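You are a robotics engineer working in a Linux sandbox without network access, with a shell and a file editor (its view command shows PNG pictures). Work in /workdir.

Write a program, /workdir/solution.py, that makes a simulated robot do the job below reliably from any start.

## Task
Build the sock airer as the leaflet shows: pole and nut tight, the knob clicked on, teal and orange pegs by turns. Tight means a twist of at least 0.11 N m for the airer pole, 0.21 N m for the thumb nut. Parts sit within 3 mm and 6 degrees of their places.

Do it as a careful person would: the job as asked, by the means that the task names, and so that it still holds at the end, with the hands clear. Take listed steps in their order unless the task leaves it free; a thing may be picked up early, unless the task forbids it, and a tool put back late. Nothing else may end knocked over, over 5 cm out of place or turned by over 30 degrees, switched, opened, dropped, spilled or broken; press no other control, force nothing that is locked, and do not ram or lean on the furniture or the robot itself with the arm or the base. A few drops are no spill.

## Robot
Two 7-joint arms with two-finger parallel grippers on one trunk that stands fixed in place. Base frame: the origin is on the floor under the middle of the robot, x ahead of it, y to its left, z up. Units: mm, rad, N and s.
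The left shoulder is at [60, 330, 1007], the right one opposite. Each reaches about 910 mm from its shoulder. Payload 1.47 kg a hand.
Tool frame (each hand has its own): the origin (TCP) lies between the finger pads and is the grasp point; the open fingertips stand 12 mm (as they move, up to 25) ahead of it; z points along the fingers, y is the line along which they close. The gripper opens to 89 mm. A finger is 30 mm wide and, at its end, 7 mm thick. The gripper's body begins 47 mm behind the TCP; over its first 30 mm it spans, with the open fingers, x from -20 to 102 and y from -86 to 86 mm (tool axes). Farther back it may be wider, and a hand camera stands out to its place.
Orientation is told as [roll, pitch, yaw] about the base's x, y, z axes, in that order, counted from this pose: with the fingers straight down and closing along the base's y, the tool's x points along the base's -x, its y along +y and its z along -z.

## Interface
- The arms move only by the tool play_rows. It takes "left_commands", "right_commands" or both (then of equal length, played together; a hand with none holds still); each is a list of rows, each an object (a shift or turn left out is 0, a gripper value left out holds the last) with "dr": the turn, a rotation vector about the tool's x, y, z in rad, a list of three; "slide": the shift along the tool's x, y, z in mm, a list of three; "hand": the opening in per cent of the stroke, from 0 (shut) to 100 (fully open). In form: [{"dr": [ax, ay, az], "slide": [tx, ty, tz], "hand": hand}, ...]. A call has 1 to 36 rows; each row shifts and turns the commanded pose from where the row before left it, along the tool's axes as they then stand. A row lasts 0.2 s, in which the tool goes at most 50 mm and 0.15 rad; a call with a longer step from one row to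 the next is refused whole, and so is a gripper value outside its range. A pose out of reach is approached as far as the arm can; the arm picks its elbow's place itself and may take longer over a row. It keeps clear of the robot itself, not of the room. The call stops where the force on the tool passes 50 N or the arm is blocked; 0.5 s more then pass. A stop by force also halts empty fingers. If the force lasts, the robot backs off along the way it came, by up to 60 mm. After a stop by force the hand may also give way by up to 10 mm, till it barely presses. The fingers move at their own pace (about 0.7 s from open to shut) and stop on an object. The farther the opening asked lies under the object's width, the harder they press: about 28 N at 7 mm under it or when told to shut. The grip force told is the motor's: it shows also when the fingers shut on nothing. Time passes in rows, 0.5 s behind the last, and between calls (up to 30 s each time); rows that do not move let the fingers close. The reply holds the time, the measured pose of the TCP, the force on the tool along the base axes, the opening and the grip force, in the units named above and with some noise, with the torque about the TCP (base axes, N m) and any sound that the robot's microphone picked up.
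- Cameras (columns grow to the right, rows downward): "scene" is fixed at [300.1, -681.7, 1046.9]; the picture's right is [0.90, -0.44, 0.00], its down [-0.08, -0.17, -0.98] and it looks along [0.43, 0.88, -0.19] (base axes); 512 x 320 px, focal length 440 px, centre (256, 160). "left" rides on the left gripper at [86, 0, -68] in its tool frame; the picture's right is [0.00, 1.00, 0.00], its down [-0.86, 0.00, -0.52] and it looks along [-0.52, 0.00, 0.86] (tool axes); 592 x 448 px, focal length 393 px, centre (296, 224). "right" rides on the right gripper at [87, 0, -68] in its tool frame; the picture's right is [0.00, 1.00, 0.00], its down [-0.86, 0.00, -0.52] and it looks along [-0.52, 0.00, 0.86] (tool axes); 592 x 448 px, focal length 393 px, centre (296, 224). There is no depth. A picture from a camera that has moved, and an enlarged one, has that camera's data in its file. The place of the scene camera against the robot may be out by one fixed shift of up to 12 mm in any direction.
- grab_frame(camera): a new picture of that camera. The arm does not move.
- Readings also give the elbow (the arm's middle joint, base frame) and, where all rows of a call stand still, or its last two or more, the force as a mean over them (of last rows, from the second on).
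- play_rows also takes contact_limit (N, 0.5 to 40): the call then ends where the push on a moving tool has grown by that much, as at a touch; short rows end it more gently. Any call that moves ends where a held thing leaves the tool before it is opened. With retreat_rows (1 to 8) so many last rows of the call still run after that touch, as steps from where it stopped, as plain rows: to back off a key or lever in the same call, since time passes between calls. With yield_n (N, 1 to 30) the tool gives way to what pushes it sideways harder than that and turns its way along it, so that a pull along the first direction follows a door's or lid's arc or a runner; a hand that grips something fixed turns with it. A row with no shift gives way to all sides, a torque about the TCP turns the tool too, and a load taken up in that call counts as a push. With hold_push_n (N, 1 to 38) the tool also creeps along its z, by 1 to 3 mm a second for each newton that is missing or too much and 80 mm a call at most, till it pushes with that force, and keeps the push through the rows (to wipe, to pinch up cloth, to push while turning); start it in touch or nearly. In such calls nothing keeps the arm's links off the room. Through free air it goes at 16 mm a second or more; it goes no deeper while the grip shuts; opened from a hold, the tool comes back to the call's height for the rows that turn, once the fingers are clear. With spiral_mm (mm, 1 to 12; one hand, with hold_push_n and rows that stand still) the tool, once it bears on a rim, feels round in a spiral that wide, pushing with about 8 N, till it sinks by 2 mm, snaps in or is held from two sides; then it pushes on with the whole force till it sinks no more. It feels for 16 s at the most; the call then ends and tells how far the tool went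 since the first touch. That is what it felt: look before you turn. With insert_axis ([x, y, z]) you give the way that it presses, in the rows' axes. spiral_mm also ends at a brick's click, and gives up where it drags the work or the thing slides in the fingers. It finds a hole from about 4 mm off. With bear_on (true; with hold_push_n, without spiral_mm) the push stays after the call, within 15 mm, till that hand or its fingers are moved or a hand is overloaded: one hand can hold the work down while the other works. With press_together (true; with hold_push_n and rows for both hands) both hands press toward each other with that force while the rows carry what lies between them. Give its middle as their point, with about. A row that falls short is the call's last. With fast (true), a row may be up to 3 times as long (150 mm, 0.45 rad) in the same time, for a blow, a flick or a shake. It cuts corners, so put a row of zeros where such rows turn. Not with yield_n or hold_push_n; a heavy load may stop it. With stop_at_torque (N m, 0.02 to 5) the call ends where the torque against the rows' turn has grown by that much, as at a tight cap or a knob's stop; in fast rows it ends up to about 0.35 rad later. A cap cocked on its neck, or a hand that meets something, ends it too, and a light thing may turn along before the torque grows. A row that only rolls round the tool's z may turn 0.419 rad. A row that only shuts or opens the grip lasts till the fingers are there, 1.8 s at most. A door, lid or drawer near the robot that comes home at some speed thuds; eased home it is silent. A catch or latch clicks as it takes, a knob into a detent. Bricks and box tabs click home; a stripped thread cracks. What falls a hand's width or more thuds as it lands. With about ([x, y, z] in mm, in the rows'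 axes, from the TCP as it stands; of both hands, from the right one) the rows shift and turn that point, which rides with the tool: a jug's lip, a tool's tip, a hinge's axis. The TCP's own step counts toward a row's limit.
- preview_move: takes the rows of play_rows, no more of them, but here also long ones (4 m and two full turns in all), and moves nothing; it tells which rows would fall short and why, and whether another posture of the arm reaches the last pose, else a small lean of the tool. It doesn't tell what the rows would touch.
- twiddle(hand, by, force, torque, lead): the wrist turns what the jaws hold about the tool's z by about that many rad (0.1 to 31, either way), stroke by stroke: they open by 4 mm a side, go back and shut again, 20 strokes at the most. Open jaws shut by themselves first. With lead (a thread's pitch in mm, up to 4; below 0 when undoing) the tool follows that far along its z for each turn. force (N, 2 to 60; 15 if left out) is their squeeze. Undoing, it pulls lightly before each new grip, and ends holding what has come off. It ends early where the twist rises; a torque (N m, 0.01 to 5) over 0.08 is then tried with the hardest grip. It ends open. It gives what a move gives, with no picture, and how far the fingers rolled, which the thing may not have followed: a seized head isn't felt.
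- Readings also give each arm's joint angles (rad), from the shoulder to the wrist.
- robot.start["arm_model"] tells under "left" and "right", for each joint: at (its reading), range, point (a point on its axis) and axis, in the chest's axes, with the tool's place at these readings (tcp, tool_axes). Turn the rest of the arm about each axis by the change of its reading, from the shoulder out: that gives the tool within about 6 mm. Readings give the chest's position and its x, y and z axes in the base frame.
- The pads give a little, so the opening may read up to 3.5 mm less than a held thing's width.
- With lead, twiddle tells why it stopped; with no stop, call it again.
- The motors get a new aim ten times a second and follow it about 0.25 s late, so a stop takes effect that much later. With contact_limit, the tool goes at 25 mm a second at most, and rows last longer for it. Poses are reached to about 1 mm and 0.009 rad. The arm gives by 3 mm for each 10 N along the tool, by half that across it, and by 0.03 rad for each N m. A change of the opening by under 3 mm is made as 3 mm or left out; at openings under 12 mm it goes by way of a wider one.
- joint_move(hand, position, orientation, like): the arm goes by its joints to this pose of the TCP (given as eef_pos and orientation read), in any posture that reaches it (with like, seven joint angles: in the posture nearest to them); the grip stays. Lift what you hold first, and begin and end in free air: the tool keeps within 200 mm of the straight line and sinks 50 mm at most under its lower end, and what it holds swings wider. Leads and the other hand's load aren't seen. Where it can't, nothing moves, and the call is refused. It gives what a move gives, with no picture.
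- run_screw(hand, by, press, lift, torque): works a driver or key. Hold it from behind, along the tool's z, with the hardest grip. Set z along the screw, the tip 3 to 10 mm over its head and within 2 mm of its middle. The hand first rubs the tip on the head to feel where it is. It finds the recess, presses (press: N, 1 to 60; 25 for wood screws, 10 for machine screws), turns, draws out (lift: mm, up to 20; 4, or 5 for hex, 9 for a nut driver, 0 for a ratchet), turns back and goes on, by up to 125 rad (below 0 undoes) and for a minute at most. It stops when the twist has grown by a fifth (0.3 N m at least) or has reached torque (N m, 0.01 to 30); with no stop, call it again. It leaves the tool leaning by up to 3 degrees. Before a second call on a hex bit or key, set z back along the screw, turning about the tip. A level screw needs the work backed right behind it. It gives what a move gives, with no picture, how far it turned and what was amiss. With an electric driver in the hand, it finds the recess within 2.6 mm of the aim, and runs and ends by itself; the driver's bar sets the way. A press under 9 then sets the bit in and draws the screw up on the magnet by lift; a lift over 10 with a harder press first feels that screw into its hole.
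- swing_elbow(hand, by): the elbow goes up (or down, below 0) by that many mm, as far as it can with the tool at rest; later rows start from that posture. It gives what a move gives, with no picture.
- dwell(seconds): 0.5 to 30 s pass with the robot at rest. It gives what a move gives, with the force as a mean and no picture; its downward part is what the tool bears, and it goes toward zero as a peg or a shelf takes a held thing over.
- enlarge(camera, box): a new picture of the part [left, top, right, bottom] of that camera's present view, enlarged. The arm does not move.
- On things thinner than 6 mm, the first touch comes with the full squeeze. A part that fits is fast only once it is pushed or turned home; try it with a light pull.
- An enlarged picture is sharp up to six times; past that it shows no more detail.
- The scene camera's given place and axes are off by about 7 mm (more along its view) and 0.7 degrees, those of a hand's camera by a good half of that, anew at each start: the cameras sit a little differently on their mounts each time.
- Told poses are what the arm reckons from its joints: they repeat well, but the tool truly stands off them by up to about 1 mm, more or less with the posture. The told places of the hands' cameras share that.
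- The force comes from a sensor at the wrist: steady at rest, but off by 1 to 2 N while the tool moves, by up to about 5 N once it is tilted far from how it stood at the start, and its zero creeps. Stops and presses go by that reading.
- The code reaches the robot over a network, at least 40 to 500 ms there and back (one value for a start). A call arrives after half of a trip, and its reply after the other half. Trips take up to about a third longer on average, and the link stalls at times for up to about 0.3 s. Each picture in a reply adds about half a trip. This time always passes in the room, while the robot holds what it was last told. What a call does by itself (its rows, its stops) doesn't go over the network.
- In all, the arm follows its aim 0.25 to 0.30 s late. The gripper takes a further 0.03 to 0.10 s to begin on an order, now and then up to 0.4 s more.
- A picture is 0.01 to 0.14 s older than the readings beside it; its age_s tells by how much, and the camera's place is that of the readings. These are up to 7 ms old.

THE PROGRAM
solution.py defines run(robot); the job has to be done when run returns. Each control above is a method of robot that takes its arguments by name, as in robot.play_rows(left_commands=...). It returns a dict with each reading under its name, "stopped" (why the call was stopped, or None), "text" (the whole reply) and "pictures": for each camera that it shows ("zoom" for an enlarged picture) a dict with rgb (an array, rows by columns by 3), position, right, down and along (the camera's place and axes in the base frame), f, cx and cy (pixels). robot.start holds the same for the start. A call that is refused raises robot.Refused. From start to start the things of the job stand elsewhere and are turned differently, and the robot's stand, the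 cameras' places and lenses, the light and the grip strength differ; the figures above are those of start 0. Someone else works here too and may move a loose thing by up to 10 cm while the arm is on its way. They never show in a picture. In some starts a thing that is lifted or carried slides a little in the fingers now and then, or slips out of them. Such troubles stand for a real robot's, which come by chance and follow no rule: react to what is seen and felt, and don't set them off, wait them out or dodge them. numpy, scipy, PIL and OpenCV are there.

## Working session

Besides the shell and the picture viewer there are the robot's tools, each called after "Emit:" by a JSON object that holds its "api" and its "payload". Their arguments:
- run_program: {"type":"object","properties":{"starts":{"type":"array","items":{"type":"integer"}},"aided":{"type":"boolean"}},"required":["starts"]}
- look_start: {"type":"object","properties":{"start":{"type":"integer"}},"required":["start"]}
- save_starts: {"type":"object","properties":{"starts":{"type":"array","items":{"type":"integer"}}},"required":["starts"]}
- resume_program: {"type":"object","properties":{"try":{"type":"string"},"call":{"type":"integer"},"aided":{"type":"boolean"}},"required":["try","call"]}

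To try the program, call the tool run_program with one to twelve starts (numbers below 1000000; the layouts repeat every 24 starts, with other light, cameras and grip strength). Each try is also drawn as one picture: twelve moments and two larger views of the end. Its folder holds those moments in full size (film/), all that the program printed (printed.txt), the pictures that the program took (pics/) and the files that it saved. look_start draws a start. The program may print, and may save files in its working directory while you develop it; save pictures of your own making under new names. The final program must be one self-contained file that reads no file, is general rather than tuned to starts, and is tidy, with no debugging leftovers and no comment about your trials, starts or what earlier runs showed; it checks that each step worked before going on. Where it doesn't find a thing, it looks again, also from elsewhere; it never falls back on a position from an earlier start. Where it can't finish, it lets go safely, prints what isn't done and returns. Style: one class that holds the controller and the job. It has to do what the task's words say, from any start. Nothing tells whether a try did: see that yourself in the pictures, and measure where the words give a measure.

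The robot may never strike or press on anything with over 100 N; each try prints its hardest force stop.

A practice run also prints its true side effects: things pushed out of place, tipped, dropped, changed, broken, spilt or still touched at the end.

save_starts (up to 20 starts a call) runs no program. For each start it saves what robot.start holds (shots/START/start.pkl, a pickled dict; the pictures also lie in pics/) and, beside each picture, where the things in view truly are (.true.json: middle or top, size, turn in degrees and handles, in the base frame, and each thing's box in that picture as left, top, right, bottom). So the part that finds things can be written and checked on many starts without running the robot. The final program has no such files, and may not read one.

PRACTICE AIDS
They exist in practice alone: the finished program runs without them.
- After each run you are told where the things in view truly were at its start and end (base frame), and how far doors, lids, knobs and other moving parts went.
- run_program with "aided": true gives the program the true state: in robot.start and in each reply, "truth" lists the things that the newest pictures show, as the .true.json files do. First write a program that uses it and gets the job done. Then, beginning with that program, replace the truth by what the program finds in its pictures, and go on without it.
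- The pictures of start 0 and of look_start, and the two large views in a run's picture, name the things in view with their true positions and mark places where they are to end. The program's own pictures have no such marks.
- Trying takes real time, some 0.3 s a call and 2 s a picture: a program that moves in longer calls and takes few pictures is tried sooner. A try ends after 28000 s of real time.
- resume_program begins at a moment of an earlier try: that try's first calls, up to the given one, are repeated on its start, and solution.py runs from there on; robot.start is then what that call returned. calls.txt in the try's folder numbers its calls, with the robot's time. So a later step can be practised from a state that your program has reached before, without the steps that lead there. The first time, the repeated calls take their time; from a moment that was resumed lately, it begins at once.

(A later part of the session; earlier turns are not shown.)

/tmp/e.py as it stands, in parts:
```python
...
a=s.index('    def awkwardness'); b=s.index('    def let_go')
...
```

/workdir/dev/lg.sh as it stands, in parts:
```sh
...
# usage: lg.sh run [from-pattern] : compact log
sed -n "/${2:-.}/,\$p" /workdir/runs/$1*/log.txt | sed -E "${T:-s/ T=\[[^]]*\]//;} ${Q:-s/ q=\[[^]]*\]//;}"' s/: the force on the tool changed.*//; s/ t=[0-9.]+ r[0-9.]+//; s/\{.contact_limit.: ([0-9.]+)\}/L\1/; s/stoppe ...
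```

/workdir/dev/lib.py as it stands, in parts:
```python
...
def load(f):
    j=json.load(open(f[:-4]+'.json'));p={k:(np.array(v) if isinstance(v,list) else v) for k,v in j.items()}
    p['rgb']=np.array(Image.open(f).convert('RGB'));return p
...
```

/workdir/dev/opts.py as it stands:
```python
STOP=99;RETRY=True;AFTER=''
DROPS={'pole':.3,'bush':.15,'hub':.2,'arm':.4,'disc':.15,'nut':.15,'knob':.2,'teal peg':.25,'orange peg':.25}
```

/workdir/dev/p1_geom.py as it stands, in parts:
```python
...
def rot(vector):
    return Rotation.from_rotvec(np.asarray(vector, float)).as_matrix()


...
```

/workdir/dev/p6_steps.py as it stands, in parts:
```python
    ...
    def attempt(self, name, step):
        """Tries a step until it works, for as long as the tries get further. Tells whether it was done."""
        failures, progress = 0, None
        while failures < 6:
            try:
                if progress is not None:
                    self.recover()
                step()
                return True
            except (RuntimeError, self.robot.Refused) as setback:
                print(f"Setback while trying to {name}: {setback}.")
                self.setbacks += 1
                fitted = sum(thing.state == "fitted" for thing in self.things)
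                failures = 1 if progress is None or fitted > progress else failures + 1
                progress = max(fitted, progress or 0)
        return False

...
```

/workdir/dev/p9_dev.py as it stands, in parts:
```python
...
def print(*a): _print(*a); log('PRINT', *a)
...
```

```bash
cd /workdir && f=runs/044_start201/log.txt; m=$(grep -n "brushed" $f | head -1 | cut -d: -f1); sed -n "$((m+1)),\$p" $f | grep -v "CHECK\|RECOVER\|dwell" | sed -E 's/ T=\[[^]]*\]//; s/ t=[0-9.]+ r[0-9.]+//; s/held=\[[^]]*\]//; s/; the commanded.*//; s/Setback while trying to//' | cut -c1-210 | head -22; python3 -c "
from PIL import Image
im=Image.open('/workdir/runs/044_start201/film.png'); im.crop((0,400,1280,1000)).resize((960,450)).save('/tmp/a.png')"
```

```text
PRINT  fit the pegs: an arm brushed against something.
PRINT  fit the pegs: an arm brushed against something.
PRINT  fit the pegs: an arm brushed against something.
PRINT  fit the pegs: an arm brushed against something.
PRINT FAILED fit the pegs
#706 play_1 r p=[593.3, -107.0, 938.2] F=[3.6, 2.7, -0.3] w=88.8/0 q=[2.2 -2.0 -1.8 1.8 -2.4 -0.5 -0.8]   the right wrist leant on something, up to 5 N stops so far: 1
#707 play_12 r p=[593.6, -106.6, 1049.2] F=[3.8, 3.0, -0.3] w=88.8/0 q=[2.1 -1.9 -1.7 2.0 -2.1 -0.3 -0.9]   the right wrist leant on something, up to 5 N stops so far: 1
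#708 play_34 r p=[556.8, -379.6, 1080.6] F=[-0.6, 0.1, 1.4] w=88.8/0 q=[1.8 -1.2 -1.0 2.1 -1.5 1.8 0.4]   stops so far: 1
#709 play_15 r p=[540.2, -499.8, 1081.1] F=[-0.5, 0.3, 0.3] w=88.8/0 q=[1.8 -1.2 -1.1 1.6 -1.2 2.0 0.8]   stops so far: 1
#710 joint0 r p=[540.7, -500.2, 1080.2] F=[-0.1, -0.1, -0.1] w=88.8/0 q=[-0.1 0.0 -0.2 1.7 -0.0 1.3 0.1]   stops so far: 1
#711 play_10 l p=[691.4, 56.0, 1049.9] F=[-1.6, -2.0, -0.1] w=10.8/28 q=[-0.2 0.7 0.4 1.3 0.9 1.2 0.1]   stops so far: 1
#712 play_28 l p=[539.7, 560.0, 1080.7] F=[0.3, -0.6, -0.1] w=10.8/27 q=[-0.5 0.1 0.0 1.6 0.0 1.3 -0.1]   stops so far: 1
   LAY teal peg
#713 play_34 l p=[603.3, 19.3, 873.7] F=[-0.4, -1.3, -1.2] w=10.8/28 q=[0.2 1.0 0.3 0.8 0.1 1.6 0.9]   stops so far: 1
#714 play_6 l p=[603.5, 19.9, 788.7] F=[-0.6, -1.0, -1.3] w=10.8/28 q=[0.2 1.1 0.3 0.9 0.1 1.5 0.9]   stops so far: 1
#715 play_10 l p=[603.7, 19.4, 776.0] F=[-0.3, -1.1, 0.0] w=10.8/28 q=[0.2 1.1 0.3 0.9 0.1 1.4 0.9]  {'contact_limit': 4.0} stops so far: 1
#716 play_1 l p=[603.6, 19.4, 775.0] F=[-0.3, -1.4, -1.2] w=24.4/0 q=[0.2 1.1 0.3 0.9 0.1 1.4 0.9]   stops so far: 1
#717 play_1 l p=[603.6, 19.4, 775.2] F=[-0.3, -1.0, -1.2] w=24.4/0 q=[0.2 1.1 0.3 0.9 0.1 1.4 0.9]   stops so far: 1
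#718 play_10 l p=[625.3, 32.8, 843.0] F=[-0.4, -1.1, -1.6] w=24.4/0 q=[0.2 1.2 0.3 0.6 0.1 1.7 0.9]   stops so far: 1
#719 play_26 l p=[536.3, 20.4, 886.7] F=[-0.2, -0.8, 1.3] w=88.4/0 q=[0.2 0.2 0.3 2.3 -0.3 0.1 0.3]   stops so far: 1
#722 play_12 l p=[477.2, 59.1, 839.8] F=[-0.7, -1.6, 3.1] w=88.4/0 q=[1.2 0.7 -0.6 2.7 -0.1 -1.3 0.4]   stops so far: 1
#725 play_30 l p=[539.9, 560.2, 1080.0] F=[0.3, -0.4, 0.1] w=88.4/0 q=[-0.9 0.1 0.4 1.6 -0.0 1.3 -0.0]   stops so far: 1
```

View /tmp/a.png

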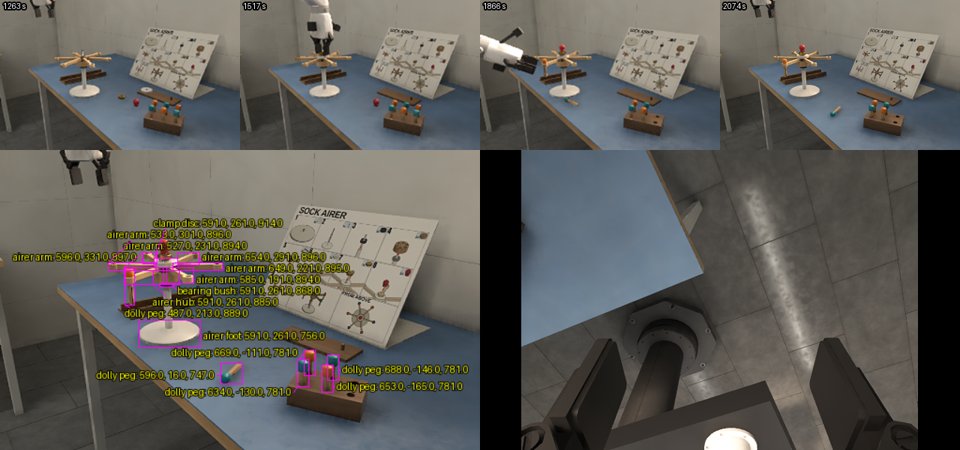

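```bash
cd /workdir && cat > dev/fk.py <<'EOF'
exec(open('/workdir/dev/lib.py').read())
S=pickle.load(open(sorted(glob.glob('/workdir/shots/*/start.pkl'))[0],'rb'))
def fk(hand,q):
    m=S['arm_model'][hand]; R=np.eye(3); t=np.zeros(3); out=[]
    for a,at,p,ax in zip(q,m['at'],np.array(m['point'],float),np.array(m['axis'],float)):
        out.append(R@p+t); r=rot((a-at)*ax); t=t+R@(p-r@p); R=R@r
    return np.array(out+[R@np.array(m['tcp'],float)+t])+S['chest position']
if len(sys.argv)>2: print(fk(sys.argv[1],np.array(sys.argv[2].split(),float)).round().astype(int).tolist())
EOF
python3 dev/fk.py right "2.2 -2.0 -1.8 1.8 -2.4 -0.5 -0.8"; python3 dev/fk.py left "-0.2 0.7 0.4 1.4 0.9 1.1 -0.1"; python3 dev/fk.py right "1.5 -0.9 -1.3 2.4 -3.1 0.3 1.1"; grep -h -A4 "OVER? " runs/04[34]*/log.txt | grep "^#" | sed -E 's/ t=[0-9.]+ r[0-9.]+//; s/ F=.*w=/ w=/; s/held=.*//' | head -30
```

```text
[[60, -330, 1007], [60, -330, 1007], [217, -546, 885], [255, -511, 874], [511, -282, 803], [511, -282, 803], [514, -210, 903], [576, -84, 956]]
[[60, 330, 1007], [60, 330, 1007], [245, 367, 1231], [285, 355, 1200], [619, 293, 1111], [619, 293, 1111], [695, 225, 1042], [702, 95, 967]]
[[60, -330, 1007], [60, -330, 1007], [44, -559, 1189], [95, -554, 1200], [386, -369, 1136], [386, -369, 1136], [437, -274, 1076], [567, -204, 1055]]
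#176 play_25 r p=[680.6, -39.5, 899.0] w=17.9/28 q=[0.0 0.8 0.2 1.4 1.1 1.1 0.1] 
#177 play_34 l p=[555.1, 120.6, 1080.2] w=88.8/0 q=[0.2 0.1 -0.0 2.5 -0.6 -1.1 -0.6] 
#178 play_14 l p=[557.1, 72.3, 907.5] w=88.8/0 q=[0.1 0.9 0.1 2.2 -0.7 -1.6 -0.9] 
#208 play_32 r p=[540.4, -500.0, 1081.0] w=88.8/0 q=[-0.2 0.0 -0.1 1.7 -0.0 1.3 0.1] 
#209 play_34 l p=[502.9, 43.4, 1079.5] w=9.2/27 q=[0.4 0.2 0.5 1.6 -0.7 1.5 -1.4] 
#238 play_19 r p=[697.9, -7.4, 903.8] w=17.6/28 q=[-0.2 0.8 0.7 1.5 0.4 0.6 1.0] 
#239 play_34 l p=[605.9, 174.7, 1079.8] w=88.8/0 q=[1.8 -1.3 -1.4 2.3 0.4 0.2 -2.2] 
#240 play_11 l p=[608.1, 156.5, 947.1] w=88.8/0 q=[1.9 -1.5 -1.7 2.2 0.3 0.3 -2.5] 
#264 play_32 l p=[582.4, -27.6, 795.0] w=59.2/28 q=[0.6 1.0 -0.5 1.1 1.0 1.5 0.8] 
#265 play_11 l p=[582.9, -27.7, 780.5] w=59.2/28 q=[0.7 1.1 -0.5 1.1 1.0 1.5 0.8] 
#294 play_23 r p=[573.2, -14.7, 781.9] w=58.8/28 q=[0.7 1.0 -0.2 1.1 -0.0 1.4 -0.4] 
#295 play_11 r p=[573.3, -15.0, 766.7] w=58.8/28 q=[0.7 1.0 -0.1 1.1 -0.0 1.4 -0.4] 
#699 play_33 l p=[691.8, 56.2, 954.5] w=10.8/28 q=[-0.2 0.7 0.4 1.4 0.9 1.1 -0.1] 
#700 play_34 r p=[580.5, -196.0, 1079.4] w=88.8/0 q=[1.5 -0.9 -1.3 2.4 -3.1 0.3 1.1] 
#701 play_21 r p=[593.2, -106.9, 938.3] w=88.8/0 q=[2.2 -2.0 -1.8 1.8 -2.4 -0.5 -0.8] 
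#204 play_18 r p=[541.5, -123.4, 784.1] w=32.0/28 q=[0.6 0.5 -0.2 1.9 0.2 0.9 0.0] 
#205 play_11 r p=[541.4, -122.8, 768.9] w=32.0/29 q=[0.6 0.6 -0.2 1.9 0.2 0.9 0.0] 
#337 play_34 l p=[553.1, -91.9, 1026.3] w=12.0/28 q=[0.6 0.7 0.2 0.8 -0.1 1.6 -0.7] 
#338 play_14 l p=[551.9, -101.8, 796.7] w=12.0/28 q=[0.6 0.8 0.2 1.3 -0.2 1.0 -0.8] 
#365 play_26 r p=[617.1, -100.8, 898.3] w=12.0/28 q=[-0.8 0.8 1.2 2.0 -3.0 0.1 0.1] 
#366 play_30 l p=[678.4, -19.7, 1031.1] w=88.8/0 q=[0.2 0.6 0.2 1.2 0.7 1.1 -0.6] 
#367 play_4 l p=[679.5, -20.4, 1032.1] w=88.8/0 q=[0.2 0.6 0.2 1.2 0.7 1.1 -0.6] 
#369 play_4 l p=[679.5, -20.4, 1032.1] w=88.8/0 q=[0.2 0.6 0.2 1.2 0.7 1.1 -0.6] 
#316 play_14 l p=[609.3, -59.6, 801.9] w=24.1/28 q=[0.5 0.9 0.2 1.2 -0.1 1.1 0.1] 
#317 play_11 l p=[610.2, -60.3, 787.8] w=24.1/28 q=[0.5 0.9 0.2 1.2 -0.1 1.0 0.1] 
#346 play_34 l p=[623.2, -12.6, 868.5] w=58.4/27 q=[0.2 0.6 0.2 2.1 -0.6 -0.5 0.2] 
#347 play_7 l p=[622.9, -12.6, 784.1] w=58.4/27 q=[0.3 0.8 0.1 2.0 -0.5 -0.7 0.0] 
#551 play_34 l p=[620.7, -35.6, 958.4] w=10.1/28 q=[-0.0 0.9 0.8 1.0 -0.1 1.4 -1.5] 
#552 play_10 l p=[620.9, -35.6, 787.0] w=10.1/28 q=[-0.0 1.1 0.8 1.2 -0.2 1.1 -1.6] 
#582 play_26 r p=[642.2, -51.7, 986.5] w=10.1/28 q=[-0.3 0.7 0.4 1.7 1.5 1.4 -1.7] 
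```

```bash
cd /workdir && for r in 250 247 207; do echo == $r; grep -E "DROP |left the tool|SNATCH|LAY|OVER|PRINT.*(slipped|isn|home)|LOC.*sup=0.[6-9]" runs/044_start$r/log.txt | sed -E 's/ t=[0-9.]+ r[0-9.]+//; s/ F=.*stopped in (row [0-9]+).*/ \1 LEFT/; s/PRINT Setback while trying to//; s/ +/ /g' | cut -c1-100 | grep -v "SNATCH ->" | tr '\n' ';'; echo; done
```

```text
== 250
DROP pole at [585.23 217.38 931.89]; screw on the pole: the pole slipped out of the fingers.;RECOVER; LOC #151 pole sup=0.68/854 at [562.3 181.9 763.9] tilt=99 low=732.0; SNATCH pole [562.32 181.93 764.73]; OVER? pole; OVER -> True;#180 play_6 l p=[583.4, 222.3, 931.9] row 6 LEFT; screw on the pole: the pole slipped out of the fingers.;RECOVER;RECOVER;RECOVER;RECOVER;
== 247
 screw on the pole: the pole isn't where it was.;RECOVER; screw on the pole: the pole isn't where it was.;RECOVER;RECOVER; LOC #241 pole sup=0.87/782 at [ 795.4 -104.1 747.3] tilt=0 low=747.3;#297 play_29 r p=[606.0, 168.8, 846.2] row 16 LEFT; fit the bush: the bush slipped out of the fingers.;RECOVER; LOC #353 bush sup=0.92/479 at [635. 144.7 739.8] tilt=1 low=739.7;#421 play_14 l p=[596.3, 360.1, 952.2] row 4 LEFT; fit the arms: the arm slipped out of the fingers.;RECOVER; LOC #475 arm sup=0.98/486 at [609.4 334.9 745.3] tilt=90 low=739.9; SNATCH arm [609.41 334.87 745.36]; OVER? arm; OVER -> False; LAY arm; LOC #503 arm sup=0.93/509 at [ 575.1 -273.4 744.5] tilt=89 low=739.2; SNATCH arm [ 575.13 -273.38 745.25]; OVER? arm; OVER -> True;DROP arm at [524. 307.38 962.36]; fit the arms: the arm slipped out of the fingers.;RECOVER;RECOVER;RECOVER;RECOVER;RECOVER;
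== 207
DROP bush at [621.85 111.41 973.52]; fit the bush: the bush slipped out of the fingers.;RECOVER; LOC #197 bush sup=0.95/456 at [648.5 -87.8 740.2] tilt=2 low=739.7; SNATCH bush [648.54 -87.83 740. ]; OVER? bush; OVER -> False; LAY bush; LOC #223 bush sup=0.99/476 at [ 550.6 -120.4 740.3] tilt=1 low=740.1;DROP arm at [651.95 469.8 860.31]; fit the arms: the arm slipped out of the fingers.;RECOVER; LOC #330 arm sup=0.85/518 at [677.9 519.1 769.4] tilt=89 low=758.4; SNATCH arm [677.85 519.11 769.43]; OVER? arm; OVER -> False; LAY arm; LOC #358 arm sup=0.97/527 at [ 530.4 -209.6 745.4] tilt=89 low=740.1; SNATCH arm [ 530.45 -209.63 745.23]; OVER? arm; OVER -> True;DROP disc at [ 561.6 163.28 1006.8 ]; fit the disc: the disc slipped out of the fingers.;RECOVER;RECOVER;RECOVER; LOC #957 disc sup=0.61/156 at [575.4 149.3 890.2] tilt=122 low=863.3;RECOVER;RECOVER;
```

```bash
cd /workdir && c() { f=runs/044_start$1/log.txt; m=$(grep -n "$2" $f | head -1 | cut -d: -f1); sed -n "$((m-$3)),$((m-1))p" $f | sed -E 's/ T=\[[^]]*\]//; s/ t=[0-9.]+ r[0-9.]+//; s/ q=\[[^]]*\]//; s/: the force on the tool changed.*//; s/\{.contact_limit.: ([0-9.]+)\}/L\1/; s/stopped in row/stop/; s/ \((left|right) hand\)//; s/ +/ /g' | grep -E "${4:-.}" | cut -c1-150; echo; }; c 213 "knob doesn't go home" 24 "FIT|L6"; c 240 "pole doesn't go home" 24 "FIT|L6"; c 247 "pole isn't where" 3; grep -h "STOCK" runs/044_start247/log.txt | grep -o "('pole', [0-9-]*, [0-9-]*)" | head -5 | tr '\n' ' '; grep "FIT.*pole" runs/044_start247/log.txt | head -4 | cut -c1-90
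```

```text
 FIT #335 knob sup=0.86 at [588.37 168.83 954.86] d=[0.31 0.56 1.05] turn=[-6.4 7.61 0.26] z=[7.39 3.72]
 FIT #336 nut sup=0.94 at [610.97 190.09 919. ] d=[-0.48 -0.17 0. ] turn=[0. 0. 0.] z=[0. 0.]
#342 play_6 r p=[609.5, 188.5, 977.2] F=[-1.2, -1.3, 1.4] w=24.3/28 held=[611.65 190.35 941.5 ] L6.0 stop 6
#345 play_7 r p=[609.9, 188.6, 977.4] F=[-1.3, -0.9, 1.5] w=24.3/28 held=[611.75 190.3 941.67] L6.0 stop 7
#348 play_8 r p=[609.1, 189.0, 977.4] F=[-0.9, -0.9, 1.4] w=24.3/28 held=[611.13 190.77 941.69] L6.0 stop 7
#351 play_8 r p=[609.2, 187.3, 977.4] F=[-1.8, 1.7, 1.6] w=24.3/28 held=[611.3 189.36 941.7 ] L6.0 stop 7
#354 play_7 r p=[609.6, 188.2, 977.3] F=[-2.0, -0.3, 1.7] w=24.3/28 held=[611.73 190.07 941.6 ] L6.0 stop 7
#357 play_8 r p=[608.6, 188.0, 977.3] F=[-0.3, 0.0, 1.5] w=24.3/27 held=[610.71 189.95 941.6 ] L6.0 stop 8

#103 play_6 r p=[616.9, 187.4, 917.9] F=[1.8, 2.8, 0.8] w=10.1/27 held=[621.03 191.29 767.83] L6.0 stop 6
#106 play_6 r p=[616.7, 187.5, 918.0] F=[1.8, 2.9, 0.6] w=10.1/28 held=[620.83 191.39 767.93] L6.0 stop 6
#109 play_7 r p=[616.5, 187.2, 918.1] F=[1.1, 2.3, 0.5] w=10.1/28 held=[621.05 191.3 768.05] L6.0 stop 7
#112 play_7 r p=[616.5, 187.1, 918.1] F=[2.3, 3.3, 0.3] w=10.1/28 held=[621.95 192.21 768.11] L6.0 stop 7
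#115 play_7 r p=[616.4, 187.0, 918.1] F=[2.7, 3.7, 0.3] w=10.1/28 held=[622.24 192.8 768.15] L6.0 stop 7
#118 play_7 r p=[616.2, 186.4, 917.9] F=[3.2, 4.1, 0.3] w=10.1/28 held=[623.03 193.11 768.03] L6.0 stop 7

 TAKE left pole loose [638. 394. 748.] 0.65
#68 play_18 l p=[632.8, 393.5, 973.7] F=[0.7, -1.2, 0.7] w=88.9/0 
 FIT #69 pole sup=0.35 at [629.62 394.74 748. ] d=[-8.38 0.74 0. ] turn=[0. 0. 0.] z=[0. 0.]

('pole', 636, 390) ('pole', 638, 394) ('pole', 804, -100)    FIT #69 pole sup=0.35 at [629.62 394.74 748.  ] d=[-8.38  0.74  0.  ] turn=[0. 0. 0.] z
   FIT #86 pole sup=0.90 at [ 795.15 -104.49  748.  ] d=[-8.85 -4.49  0.  ] turn=[0. 0. 0.
   FIT #243 pole sup=0.92 at [ 795.33 -104.66  747.3 ] d=[-0.06 -0.6   0.  ] turn=[0. 0. 0
   FIT #251 pole sup=0.87 at [510.99 180.33 781.02] d=[-0.23 -0.5  -1.17] turn=[-0.85  1.0
```

```bash
cd /workdir && printf "STOP=99;RETRY=True;AFTER=''\nDROPS={}\n" > dev/opts.py && wc dev/p*.py && cat dev/build.sh && cat dev/p1_geom.py
```

```text
   167    824   6282 dev/p1_geom.py
   463   3408  25457 dev/p2_vision.py
   174   1498  10497 dev/p2b_stray.py
   398   2617  23152 dev/p3_control.py
   209   1480  12240 dev/p4_take.py
   219   1701  13927 dev/p5_rescue.py
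   275   1546  14101 dev/p6_steps.py
   144    844   8655 dev/p9_dev.py
  2049  13918 114311 total
#!/bin/bash
cd /workdir
cat dev/p1_geom.py dev/p2_vision.py dev/p2b_stray.py dev/p3_control.py dev/p4_take.py dev/p5_rescue.py dev/p6_steps.py > solution.py
if [ "$1" != final ]; then cat dev/p9_dev.py >> solution.py; fi
python3 -c "import ast;ast.parse(open('/workdir/solution.py').read())"
"""Builds the sock airer: foot, pole, bush, hub, six arms, disc, nut, knob and six pegs."""
from collections import Counter
from contextlib import suppress
from itertools import product
from types import SimpleNamespace

import cv2
import numpy as np
from scipy.ndimage import gaussian_filter1d
from scipy.spatial.transform import Rotation

UP = np.array([0.0, 0.0, 1.0])
UPRIGHT = np.eye(3)
HANDS = ("left", "right")
OTHER = {"left": "right", "right": "left"}
TABLE, TABLE_EDGE = 740.0, 490.0

# The arm: shoulder to wrist when stretched, and where the wrist lies from the TCP.
ARM_SPAN, WRIST_BACK, WRIST_ASIDE = 649.0, 247.0, 76.0
PLAIN_POSTURE = [0.0, 0.0, 0.0, 1.5, 0.0, 1.0, 0.0]
STROKE = 88.8
LOOK_DOWN = 0.544  # with the tool leaning by this, its camera looks straight down
FINGERS_DOWN = np.diag([1.0, -1.0, -1.0])
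TOLD_ZERO = np.diag([-1.0, 1.0, -1.0])


# ---------------------------------------------------------------- geometry

def rot(vector):
    return Rotation.from_rotvec(np.asarray(vector, float)).as_matrix()


def rotvec(matrix):
    return Rotation.from_matrix(matrix).as_rotvec()


def yawed(angle):
    return rot(np.multiply.outer(angle, UP))


def unit(vector):
    vector = np.asarray(vector, float)
    return vector / (np.linalg.norm(vector, axis=-1, keepdims=True) + 1e-12)


def toward(angle):
    return np.array([np.cos(angle), np.sin(angle), 0.0])


def bearing(vector):
    return float(np.arctan2(vector[1], vector[0]))


def wrap(angle, period=2 * np.pi):
    return (angle + period / 2) % period - period / 2


def level(point, z):
    return np.array([point[0], point[1], z], float)


def apart(a, b):
    """Distance seen from above."""
    return float(np.hypot(a[0] - b[0], a[1] - b[1]))


def swing(a, b):
    """The shortest turn, as a rotation vector, that takes direction a to direction b."""
    axis = np.cross(a, b)
    return unit(axis) * np.arctan2(np.linalg.norm(axis), np.dot(a, b))


def attitude(heading, lean=0.0, lean_to=None):
    """Tool axes: fingers down, camera toward heading, then leaning so that the fingers point toward lean_to."""
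    lean_to = heading if lean_to is None else lean_to
    return rot(-lean * toward(lean_to + np.pi / 2)) @ yawed(heading) @ FINGERS_DOWN


def heading_and_lean(axes):
    """The heading of tool axes, and their lean as a rotation vector counted from that heading."""
    lean = swing(-UP, axes[:, 2])
    heading = bearing((rot(-lean) @ axes)[:, 0])
    return heading, yawed(-heading) @ lean


def wrist_point(shoulder, position, axes):
    behind = position - WRIST_BACK * axes[:, 2]
    aside = shoulder - behind
    return behind + WRIST_ASIDE * unit(aside - (aside @ axes[:, 2]) * axes[:, 2])


def forearm_gaps(points, shoulder, position, axes):
    """Each point's distance from the wrist and forearm, with the elbow straight ahead of the shoulder or swung out."""
    gaps = []
    for anchor in (shoulder, shoulder + [130, 170 * np.sign(shoulder[1]), 150]):
        wrist = wrist_point(anchor, position, axes)
        along = np.clip((points - wrist) @ unit(anchor - wrist), 0, 400)
        gaps.append(np.linalg.norm(points - wrist - np.outer(along, unit(anchor - wrist)), axis=1)
                    - np.interp(along, [0, 150], [58, 75]))
    return np.minimum(*gaps)


def spare_reach(shoulder, position, axes):
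    return ARM_SPAN - np.linalg.norm(wrist_point(shoulder, position, axes) - shoulder)


def within_reach(shoulder, position, axes, spare=5.0):
    """The position, drawn toward the shoulder as far as the arm needs."""
    while spare_reach(shoulder, position, axes) < spare and apart(position, shoulder) > 300:
        position = position + 2.0 * toward(bearing(shoulder - position))
    return position


def tip_ahead(width):
    """How far the fingertips stand ahead of the TCP at that opening."""
    return np.sqrt(55.0 ** 2 - (width / 2 - 8.9) ** 2) - 29.5


def gripper_boxes(width):
    """The hand with its camera and wrist, as boxes in the tool's axes."""
    tip = tip_ahead(width)
    fingers = [[(-half, half), sorted((side * width / 2, side * (width / 2 + thick))), (tip - end, tip - start)]
               for side in (-1, 1)
               for half, thick, start, end in ((15.5, 7, 0, 12), (15.5, 13, 12, 42), (16, 24, 42, 58), (20, 48, 58, 95))]
    body = [[(-21, 29), (-51, 51), (-80, -44)], [(-38, 38), (-51, 51), (-152, -80)], [(-57, -32), (-18, 18), (-122, -81)],
            [(72, 114), (-22, 22), (-108, -60)], [(37, 82), (-10, 10), (-135, -92)], [(-40, 40), (-40, 40), (-290, -152)]]
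    return np.array(fingers + body, float)


def box_cloud(boxes, step):
    """Points all through the boxes."""
    grids = [np.meshgrid(*(np.linspace(a, b, int(np.ceil((b - a) / step)) + 1) for a, b in box)) for box in boxes]
    return np.vstack([np.stack(grid, -1).reshape(-1, 3) for grid in grids])


def box_gaps(points, origin, axes, boxes):
    """Each point's distance from the nearest of the boxes."""
    local = ((points - origin) @ axes)[:, None]
    outside = np.maximum(np.maximum(boxes[..., 0] - local, local - boxes[..., 1]), 0)
    return np.sqrt(np.einsum("pbk,pbk->pb", outside, outside).min(axis=1))


def lowest(origin, axes, boxes):
    return origin[2] + np.min(boxes * axes[2][:, None], axis=2).sum(axis=1).min()


def over_table(points):
    """The height of the lowest point that doesn't hang past the table's front edge."""
    return points[points[:, 0] > TABLE_EDGE, 2].min(initial=points[:, 2].max()) - TABLE


def screened(eye, points, origin, axes, boxes):
    """Which points the boxes hide from the eye."""
    start, way = (eye - origin) @ axes, ((points - eye) @ axes)[:, None, :, None]
    cuts = (boxes - start[:, None]) / np.where(np.abs(way) < 1e-9, 1e-9, way)
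    enter, leave = cuts.min(axis=3).max(axis=2), cuts.max(axis=3).min(axis=2)
    return np.any((enter < leave) & (enter < 0.995) & (leave > 0), axis=1)


def cheapest(options, surcharge):
    """Of pairs (cost, option), the one that costs least together with its surcharge, which is slow to work out."""
    best = np.inf, None
    for cost, option in sorted(options, key=lambda pair: pair[0]):
        if cost >= best[0]:
            break
        best = min(best, (cost + surcharge(option), option), key=lambda pair: pair[0])
    return best
```

```bash
cd /workdir && cat dev/p3_control.py
```

```text
# ---------------------------------------------------------------- the controller and the job

def new_thing(kind, place, axes, state="loose"):
    """state: loose (upright, as laid out), stray (lying anyhow), held or fitted.

    A held thing also has its hand, its width, its offset and turn in the tool's axes, the place it came from
    (home), and whether the hand holds it as it has to for fitting it (ready).
    """
    return SimpleNamespace(kind=kind, place=np.array(place, float), axes=axes, state=state)


def cloud_of(thing):
    return PARTS[thing.kind].shell @ thing.axes.T + thing.place


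def eye_of(arm):
    return arm.place + ARM_LENGTH * arm.axes[:, 0]


def supports_under(things):
    """The pieces of the rack, the block and the tray, each with points on its top, placed by the parts on them."""
    pieces = []
    for kinds, boxes in SUPPORTS.items():
        group = [thing for kind in kinds for thing in things if thing.kind == kind and thing.state == "loose"]
        if len(group) > 2:
            centre = np.mean([thing.place for thing in group], axis=0)
            row = np.linalg.svd([thing.place - centre for thing in group])[2][0]
            ahead = -group[0].axes[:, 1] if "arm" in kinds else group[0].place - centre
            axes = yawed(bearing(row * np.sign(row @ ahead)))
            pieces += [SimpleNamespace(body=(centre, axes, np.array([(x, y, z)], float)), colour="wood" if z[1] >= 0 else None,
                                       cloud=box_cloud([(x, y, (z[1], z[1]))], 8) @ axes.T + centre) for x, y, z in boxes]
    return pieces


class AirerBuilder:
    """Drives both arms through the leaflet's steps. A step that goes wrong raises RuntimeError and is tried anew."""

    def __init__(self, robot):
        self.robot = robot
        self.readings = dict(robot.start)
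        chest = np.array(self.readings["chest position"], float)
        self.shoulder = {hand: chest + robot.start["arm_model"][hand]["point"][1] for hand in HANDS}
        self.aim = {hand: self.pose(hand)[1] for hand in HANDS}
        self.camera = {hand: self.camera_on_tool(hand) for hand in HANDS}
        self.mount = {hand: np.zeros(6) for hand in HANDS}
        self.gain = dict.fromkeys(HANDS, 1.0)
        self.things, self.supports = [], []
        self.held = None
        self.misses, self.last_seen, self.setbacks = Counter(), {}, 0
        self.clicked = self.retreating = False

    # ------------------------------------------------------------ readings

    def call(self, control, **arguments):
        reply = getattr(self.robot, control)(**arguments)
        self.readings.update(reply)
        self.clicked |= "snap" in reply["text"] or "click" in reply["text"]
        if self.held is not None:
            position, axes = self.pose(self.held.hand)
            self.held.place, self.held.axes = position + axes @ self.held.offset, axes @ self.held.turn
            if self.width(self.held.hand) < self.held.width - 3.0:
                lost, self.held = self.held, None
                raise self.missed(lost, f"the {lost.kind} slipped out of the fingers", 2)
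        if "leant on" in reply["text"] and not self.retreating:
            raise RuntimeError("an arm brushed against something")
        return reply

    def forget(self, thing, misses):
        """From two misses on, parts of a kind that turn up at new places are looked at closely: they may lie anyhow."""
        self.things = [other for other in self.things if other is not thing]
        self.misses[thing.kind] += misses
        self.last_seen[thing.kind] = thing.place

    def missed(self, thing, why, misses=1):
        self.forget(thing, misses)
        return RuntimeError(why)

    def pose(self, hand):
        angles = self.readings[f"{hand}_orientation"]
        return np.array(self.readings[f"{hand}_eef_pos"], float), Rotation.from_euler("xyz", angles).as_matrix() @ TOLD_ZERO

    def width(self, hand):
        return float(self.readings[f"{hand}_grip_width"])

    def push(self, hand):
        return float(self.readings[f"{hand}_contact_force"][2])

    def radial(self, hand, point):
        return bearing(point - self.shoulder[hand])

    def spare(self, hand, position, axes):
        return spare_reach(self.shoulder[hand], position, axes)

    def find(self, kind, state):
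        return [thing for thing in self.things if thing.kind == kind and thing.state == state]

    # ------------------------------------------------------------ moving

    def follow(self, hand, poses, still=0, opening=None, **options):
        """Plays rows through the poses, counted from the measured position. Tells whether it got through."""
        position = self.pose(hand)[0]
        for start in range(0, len(poses), 32):
            rows, aim = [], self.aim[hand]
            for next_position, next_axes in poses[start:start + 32]:
                slide, turn = np.round(aim.T @ (next_position - position), 1), np.round(rotvec(aim.T @ next_axes), 3)
                rows.append({"slide": slide.tolist(), "dr": turn.tolist()})
                position, aim = position + aim @ slide, aim @ rot(turn)
            if opening is not None:
                rows[0]["hand"] = min(100.0, 100 * opening / STROKE)
            self.aim[hand] = aim
            reply = self.call("play_rows", **{f"{hand}_commands": rows + [{"slide": [0, 0, 0]}] * still}, **options)
            if np.linalg.norm(rotvec(aim.T @ self.pose(hand)[1])) > 0.016:
                self.aim[hand] = self.pose(hand)[1]
            if reply["stopped"]:
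                return False
        return True

    def glide(self, hand, position, axes=None, pace=20.0, **options):
        """A straight move of pace mm a row."""
        start, aim = self.pose(hand)[0], self.aim[hand]
        turn = np.zeros(3) if axes is None else rotvec(axes @ aim.T)
        count = int(max(np.linalg.norm(position - start) / pace, np.linalg.norm(turn) / 0.08)) + 1
        shares = np.arange(1, count + 1) / count
        return self.follow(hand, [(start + s * (position - start), rot(s * turn) @ aim) for s in shares], **options)

    def shift(self, hand, step, pace=15.0, **options):
        position, axes = self.pose(hand)
        return self.glide(hand, within_reach(self.shoulder[hand], position + step, axes, 2.0), pace=pace, **options)

    def settle(self, hand, position, axes, point=np.zeros(3), tolerance=0.6):
        """Goes to a pose in free air, and corrects until a point given in the tool's axes is over its place."""
        self.glide(hand, position, axes, still=2)
        for _ in range(3):
            reached, reached_axes = self.pose(hand)
            error = position + axes @ point - reached - reached_axes @ point
            if np.hypot(*error[:2]) < tolerance and abs(error[2]) < 0.9:
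                return
            self.shift(hand, error, still=2)
        if np.linalg.norm(error) > 2.5:
            raise RuntimeError(f"the {hand} hand doesn't reach its place")

    def grip(self, hand, opening):
        self.call("play_rows", **{f"{hand}_commands": [{"hand": min(100.0, 100 * opening / STROKE)}]})

    def clouds(self, without=None):
        things = [cloud_of(thing) for thing in self.things if thing.state != "held" and thing is not without]
        return things + [support.cloud for support in self.supports]

    def bodies(self, without=None):
        """What is known to be there, each as a colour that it may be mistaken by, and (origin, axes, boxes)."""
        things = [(PARTS[t.kind].colour, (t.place, t.axes, PARTS[t.kind].boxes)) for t in self.things if t is not without]
        return things + [(support.colour, support.body) for support in self.supports]

    def hand_body(self, hand):
        return *self.pose(hand), gripper_boxes(self.width(hand))

    def gaps(self, hand, poses, width, clouds, load=None):
        """How near the hand (with its load) comes to each cloud of points in any of the poses."""
        gaps = np.full(len(clouds), 99.0)
        if not clouds:
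            return gaps
        points, firsts = np.vstack(clouds), np.cumsum([0] + [len(cloud) for cloud in clouds[:-1]])
        boxes = gripper_boxes(width)
        for position, axes in poses:
            bodies = [(position, axes, boxes)]
            if load is not None:
                bodies.append((position + axes @ load.offset, axes @ load.turn, PARTS[load.kind].boxes))
            near = (points[:, 2] > min(lowest(*body) for body in bodies) - 30) & (
                np.linalg.norm(points - position + 100 * axes[:, 2], axis=1) < 300)
            distances = forearm_gaps(points, self.shoulder[hand], position, axes)
            distances[near] = np.min([distances[near]] + [box_gaps(points[near], *body) for body in bodies], 0)
            gaps = np.minimum(gaps, np.minimum.reduceat(distances, firsts))
        return gaps

    def route(self, hand, position, axes, stages):
        """Poses that lead through the stages, each a share of the way across and a height. The wrist stays in its range."""
        start = self.pose(hand)[0]
        (heading, lean), (last_heading, last_lean) = heading_and_lean(self.aim[hand]), heading_and_lean(axes)
        veer = wrap(self.radial(hand, position) - self.radial(hand, start))
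        turn = veer + wrap(last_heading - self.radial(hand, position)) - wrap(heading - self.radial(hand, start))
        first, last = np.r_[start, heading, lean], np.r_[position, heading + turn, last_lean]
        corners = [first] + [np.where(np.arange(7) == 2, z, first + share * (last - first)) for share, z in stages] + [last]
        pace = 35.0 if self.held is None else 25.0
        poses = []
        for a, b in zip(corners, corners[1:]):
            count = max(np.linalg.norm((b - a)[:3]) / pace, (abs(b[3] - a[3]) + np.linalg.norm((b - a)[4:])) / 0.11)
            if count > 0.02:
                for share in np.interp(np.arange(1, int(count) + 3), [0, 1, int(count) + 1, int(count) + 2],
                                       np.array([0, 0.5, int(count) + 0.5, int(count) + 1]) / (int(count) + 1)):
                    x = a + share * (b - a)
                    tool = yawed(x[3]) @ rot(x[4:]) @ FINGERS_DOWN
                    poses.append((within_reach(self.shoulder[hand], x[:3], tool, 2.0), tool))
        return poses

    def travel(self, hand, position, axes, opening=None):
        """Takes the hand to a pose over the lowest route that clears everything; the other hand makes room first."""
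        if self.held is None or self.held.hand == hand:
            self.park(OTHER[hand])
        short = self.cross(hand, position, axes, opening)
        if short > 10 or self.wound(hand) > (1.3 if self.held is None else 2.4):
            self.park(hand)
            self.cross(hand, position, axes, opening)

    def cross(self, hand, position, axes, opening=None):
        """Moves one hand alone. Tells by how far it falls short of the position."""
        position = within_reach(self.shoulder[hand], position, axes, 2.0)
        load = self.held if self.held is not None and self.held.hand == hand else None
        width, clouds = max(self.width(hand), opening or 0.0), self.clouds()
        if self.held is not None and load is None:
            clouds.append(cloud_of(self.held))
        other, other_axes, boxes = self.hand_body(OTHER[hand])
        clouds.append(box_cloud(boxes, 30) @ other_axes.T + other)
        needed = np.minimum(self.gaps(hand, [self.pose(hand), (position, axes)], width, clouds, load) - 3, 25)

        def lack(stages):
            return np.max(needed - self.gaps(hand, self.route(hand, position, axes, stages), width, clouds, load), initial=0.0)

        start = self.pose(hand)[0][2]
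        heights = max(start, position[2]) + np.arange(0, 330, 30)
        stages = cheapest([(rank / 2, [(0, z), (1, z)]) for rank, z in enumerate(heights)], lack)[1]
        if load is not None and load.ready:
            high, lows = stages[0][1], start + max(TABLE + 45 - load.place[2], 0) + np.arange(0, 120, 30)
            rising_late = [(share * (low - high) / 100, [(0, low), (share, low), (share, high), (1, high)])
                           for share in (0.8, 0.65, 0.5, 0.3) for low in lows[lows < high - 40]]
            stages = cheapest([(0.0, stages)] + rising_late, lack)[1]
        if not self.follow(hand, self.route(hand, position, axes, stages), still=2, opening=opening):
            raise RuntimeError(f"the {hand} hand was stopped on its way")
        return np.linalg.norm(self.pose(hand)[0] - position)

    def parking(self, hand):
        side = np.sign(self.shoulder[hand][1])
        return np.array([540.0, 30 + 530 * side, 1080.0]), attitude(0.4 * side, 0.1)

    def wound(self, hand):
        """How far the upper arm or the forearm has rolled out of the plain posture."""
        angles = self.readings[f"{hand}_joint angles"]
        return max(abs(angles[2]), abs(angles[4]) / 1.5)

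    def park(self, hand):
        if np.linalg.norm(self.pose(hand)[0] - self.parking(hand)[0]) > 40:
            self.cross(hand, *self.parking(hand))
            if self.wound(hand) > 0.6:
                self.unwind(hand)

    def unwind(self, hand):
        """Parks the arm in its plain posture, with the camera on the far side of the hand."""
        position, axes = self.parking(hand)
        for lift in (0, 15, 30):
            with suppress(self.robot.Refused):
                self.call("joint_move", hand=hand, position=(position + lift * UP).tolist(), like=PLAIN_POSTURE,
                          orientation=Rotation.from_matrix(axes @ TOLD_ZERO).as_euler("xyz").tolist())
                self.aim[hand] = axes
                return

    # ------------------------------------------------------------ looking

    def camera_on_tool(self, hand):
        view, (position, axes) = make_view(self.robot.start["pictures"][hand], np.zeros(6)), self.pose(hand)
        return SimpleNamespace(position=axes.T @ (view.position - position), axes=axes.T @ view.axes, focal=view.focal,
                               centre=view.centre, size=np.array(view.image.shape[1::-1], float))

    def look(self, hand, centre=None, radius=None):
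        """A picture from the hand's camera, enlarged to what lies within radius of centre where these are given."""
        told, mount, (position, axes, boxes) = self.camera[hand], self.mount[hand], self.hand_body(hand)
        if centre is None:
            picture = self.call("grab_frame", camera=hand)["pictures"][hand]
            self.gain[hand] = exposure(make_view(picture, mount))
            return make_view(picture, mount, (position, axes, boxes[:9]), self.gain[hand])
        camera = SimpleNamespace(position=position + axes @ (told.position + told.axes @ mount[:3]),
                                 axes=axes @ told.axes @ rot(mount[3:]), focal=told.focal, centre=told.centre)
        half = told.size / 2 * np.clip(2 * radius / abs(pixel_size(camera, centre)) / told.size[1], 1 / 6, 1)
        middle = np.clip(project(camera, centre), half, told.size - half)
        box = [int(round(value)) for value in np.r_[middle - half, middle + half]]
        picture = self.call("enlarge", camera=hand, box=box)["pictures"]["zoom"]
        return make_view(picture, mount, (position, axes, boxes[:9]), self.gain[hand])

    def measure(self, hand, thing, focus, radius, search, spread, frame=UPRIGHT, pivot=None):
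        """Looks closely at a thing's point focus, and fits the thing's pose to that picture."""
        view = self.look(hand, thing.place + thing.axes @ focus, radius)
        bodies = [body for _, body in self.bodies(thing) if apart(body[0], thing.place) < 200]
        return fit([view], thing.kind, thing.place, thing.axes, search, spread, frame, pivot, bodies)

    def sight(self, hand, thing, search=8.0, focus=None, radius=None):
        """Corrects the place of a thing that stands upright. Tells whether it was seen."""
        part = PARTS[thing.kind]
        if focus is None:
            focus = np.array([48.0, 0, ARM_HEIGHT]) if thing.kind == "arm" else 0.7 * part.height * UP
            radius = search + (62.0 if thing.kind == "arm" else part.radius + 0.15 * part.height + 3)
        turn = {"arm": 0.08, "hub": 0.5}.get(thing.kind, 0.0)
        give = 2.0 if (thing.kind, thing.state) == ("arm", "fitted") else 0.0
        found = self.measure(hand, thing, focus, radius, [search, search, 0, 0, 0, turn], [20, 20, give, 0, 0, 2 * turn],
                             pivot=thing.place + thing.axes @ focus)
        if found.support >= 0.5:
            thing.place, thing.axes = level(found.place, thing.place[2]), found.axes
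        return found.support >= 0.5

    def sight_held(self):
        """Measures how the held thing lies in the fingers; it may have slid or swung between the pads."""
        thing, part = self.held, PARTS[self.held.kind]
        position, axes = self.pose(thing.hand)
        focus, radius = {"arm": ([12.0, 0, 20], 32.0), "pole": (160.0 * UP, 24.0)}.get(
            thing.kind, (0.7 * part.height * UP, part.radius + 0.15 * part.height + 3))
        for slack in (1.0, 3.0):
            found = self.measure(thing.hand, thing, np.array(focus), radius + 5 * (slack - 1),
                                 slack * np.array([4, 1 / slack, 4, 0, 0.1, 0]), slack * np.array([3, 1, 3, 0.01, 0.05, 0]),
                                 axes, position + (tip_ahead(part.width) - 6) * axes[:, 2])
            if found.support >= (0.72 if thing.kind == "pole" else 0.5):
                thing.place, thing.axes = found.place, found.axes
                thing.offset, thing.turn = axes.T @ (found.place - position), axes.T @ found.axes
                return True
        return False

    def view_from(self, hand, eye, axes):
        """A wide picture with the camera near eye; after each setback it stands a little elsewhere."""
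        aside = 20.0 * toward(2.4 * self.setbacks) * (self.setbacks > 0)
        self.travel(hand, eye + aside - axes @ self.camera[hand].position, axes, STROKE)
        return self.look(hand)

    def survey(self):
        """Finds all loose parts, from further viewpoints too while any is missing."""
        viewpoints = [("left", (620, 130, 1150), -0.3, LOOK_DOWN), ("left", (640, 380, 1160), 0.0, LOOK_DOWN),
                      ("right", (650, -50, 1160), 0.2, 0.6), ("right", (690, -170, 1090), 0.3, 0.9)]
        further = [("right", (660, -200, 1120), 0.0, LOOK_DOWN), ("right", (560, -40, 1100), 0.5, 0.8),
                   ("left", (700, 480, 1090), 0.1, LOOK_DOWN), ("left", (700, 220, 1140), -0.2, 0.8)]
        views, hits, known = [], [], [thing for thing in self.things if thing.state == "loose"]
        for count, (hand, eye, heading, lean) in enumerate(viewpoints + further, 1):
            views.append(self.view_from(hand, eye, attitude(heading, lean)))
            hits += [(kind, *hit) for kind, part in PARTS.items() if self.wanted(kind)
                     for hit in spot(views[-1], kind, level((690, 130), part.rest), (260, 540))
                     if not self.behind_airer(views[-1], part.paint @ yawed(hit[2]).T + hit[1])]
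            if count >= len(viewpoints):
                leads = self.take_stock(hits, known)
                if not any(map(self.missing, PARTS)):
                    return
        for kind in filter(self.missing, PARTS) if all(mount.any() for mount in self.mount.values()) else ():
            self.search(kind, views, [(middle, axes) for other, middle, axes in leads if other == kind])

    def behind_airer(self, view, points):
        hidden = [screened(view.position, points, t.place, t.axes, PARTS[t.kind].boxes) for t in self.things if t.state == "fitted"]
        return np.any(hidden, axis=0).mean() > 0.5

    def wanted(self, kind):
        return PARTS[kind].count - len(self.find(kind, "fitted")) - len(self.find(kind, "held"))

    def missing(self, kind):
        return PARTS[kind].count > sum(thing.kind == kind for thing in self.things)

    def take_stock(self, hits, known):
        """Replaces the loose things by the best supported hits that don't overlap. Gives the hits that are in doubt."""
        self.things = [thing for thing in self.things if thing.state in ("fitted", "held")]
        weighed, leads = [], []
        for kind, score, place, yaw in hits:
            agreeing = sum(hit[1] for hit in hits if hit[0] == kind and apart(hit[2], place) < 12) - score
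            weighed.append((score + 0.15 * agreeing, new_thing(kind, place, yawed(yaw))))
        for weight, thing in sorted(weighed, key=lambda pair: -pair[0]):
            middle = thing.place + thing.axes @ PARTS[thing.kind].paint.mean(0)
            under = {other.state for other in self.things if np.min(np.linalg.norm(cloud_of(other) - middle, axis=1)) < 16}
            if weight > 0.62 and "loose" not in under and self.missing(thing.kind):
                unmoved = any(old.kind == thing.kind and apart(old.place, thing.place) < 7 for old in known)
                if not under and (unmoved or self.misses[thing.kind] < 2 or thing.kind == "foot"):
                    self.things.append(thing)
                else:
                    leads.append((thing.kind, thing.place + thing.axes @ middle_of(thing.kind), thing.axes))
        return leads

    def loose(self, kind):
        """The parts of that kind that are still to be taken."""
        if not self.find(kind, "loose") + self.find(kind, "stray"):
            raise RuntimeError(f"no loose {kind} is to be seen")
        return self.find(kind, "loose") + self.find(kind, "stray")

    def calibrate(self, hand):
        """Finds how the hand's camera truly sits, from views of the hub from several sides."""
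        hub = self.loose("hub")[0]
        top, radial = hub.place + HUB_HEIGHT * UP, self.radial(hand, hub.place)
        self.mount[hand] = np.zeros(6)
        sightings = []
        for distance, roll, lean, aside in ((190, 0, 0.7, 0), (110, 0, 0.5, 0), (110, 1.5, 0.5, 0), (110, -1.5, 0.5, 0),
                                            (85, -0.3, 0.35, 0.4)):
            axes = attitude(radial + roll, lean, radial + aside)
            position = top - distance * axes[:, 2]
            while self.gaps(hand, [(position, axes)], STROKE, self.clouds()).min() < 25:
                position = position - 10 * axes[:, 2]
            self.travel(hand, position, axes, STROKE)
            self.call("dwell", seconds=0.6)
            view = self.look(hand, top, 52.0)
            hits = spot(view, "hub", hub.place, 30, 1.5, 0.3)
            if hits:
                found = fit([view], "hub", hits[0][1], yawed(hits[0][2]), [2, 2, 16, 0, 0, 0], [9, 9, 30, 0.02, 0.02, 0.2],
                            np.c_[view.axes[:, 0], np.cross(unit(view.position - top), view.axes[:, 0]),
                                  unit(view.position - top)], hits[0][1] + HUB_HEIGHT * UP)
                sightings += [found] if found.support > 0.7 else []
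        mount, misfit = fit_mount(sightings) if len(sightings) >= 4 else (None, np.inf)
        if misfit > 0.5:
            raise RuntimeError(f"the {hand} camera's views of the hub don't agree")
        self.mount[hand] = mount
```

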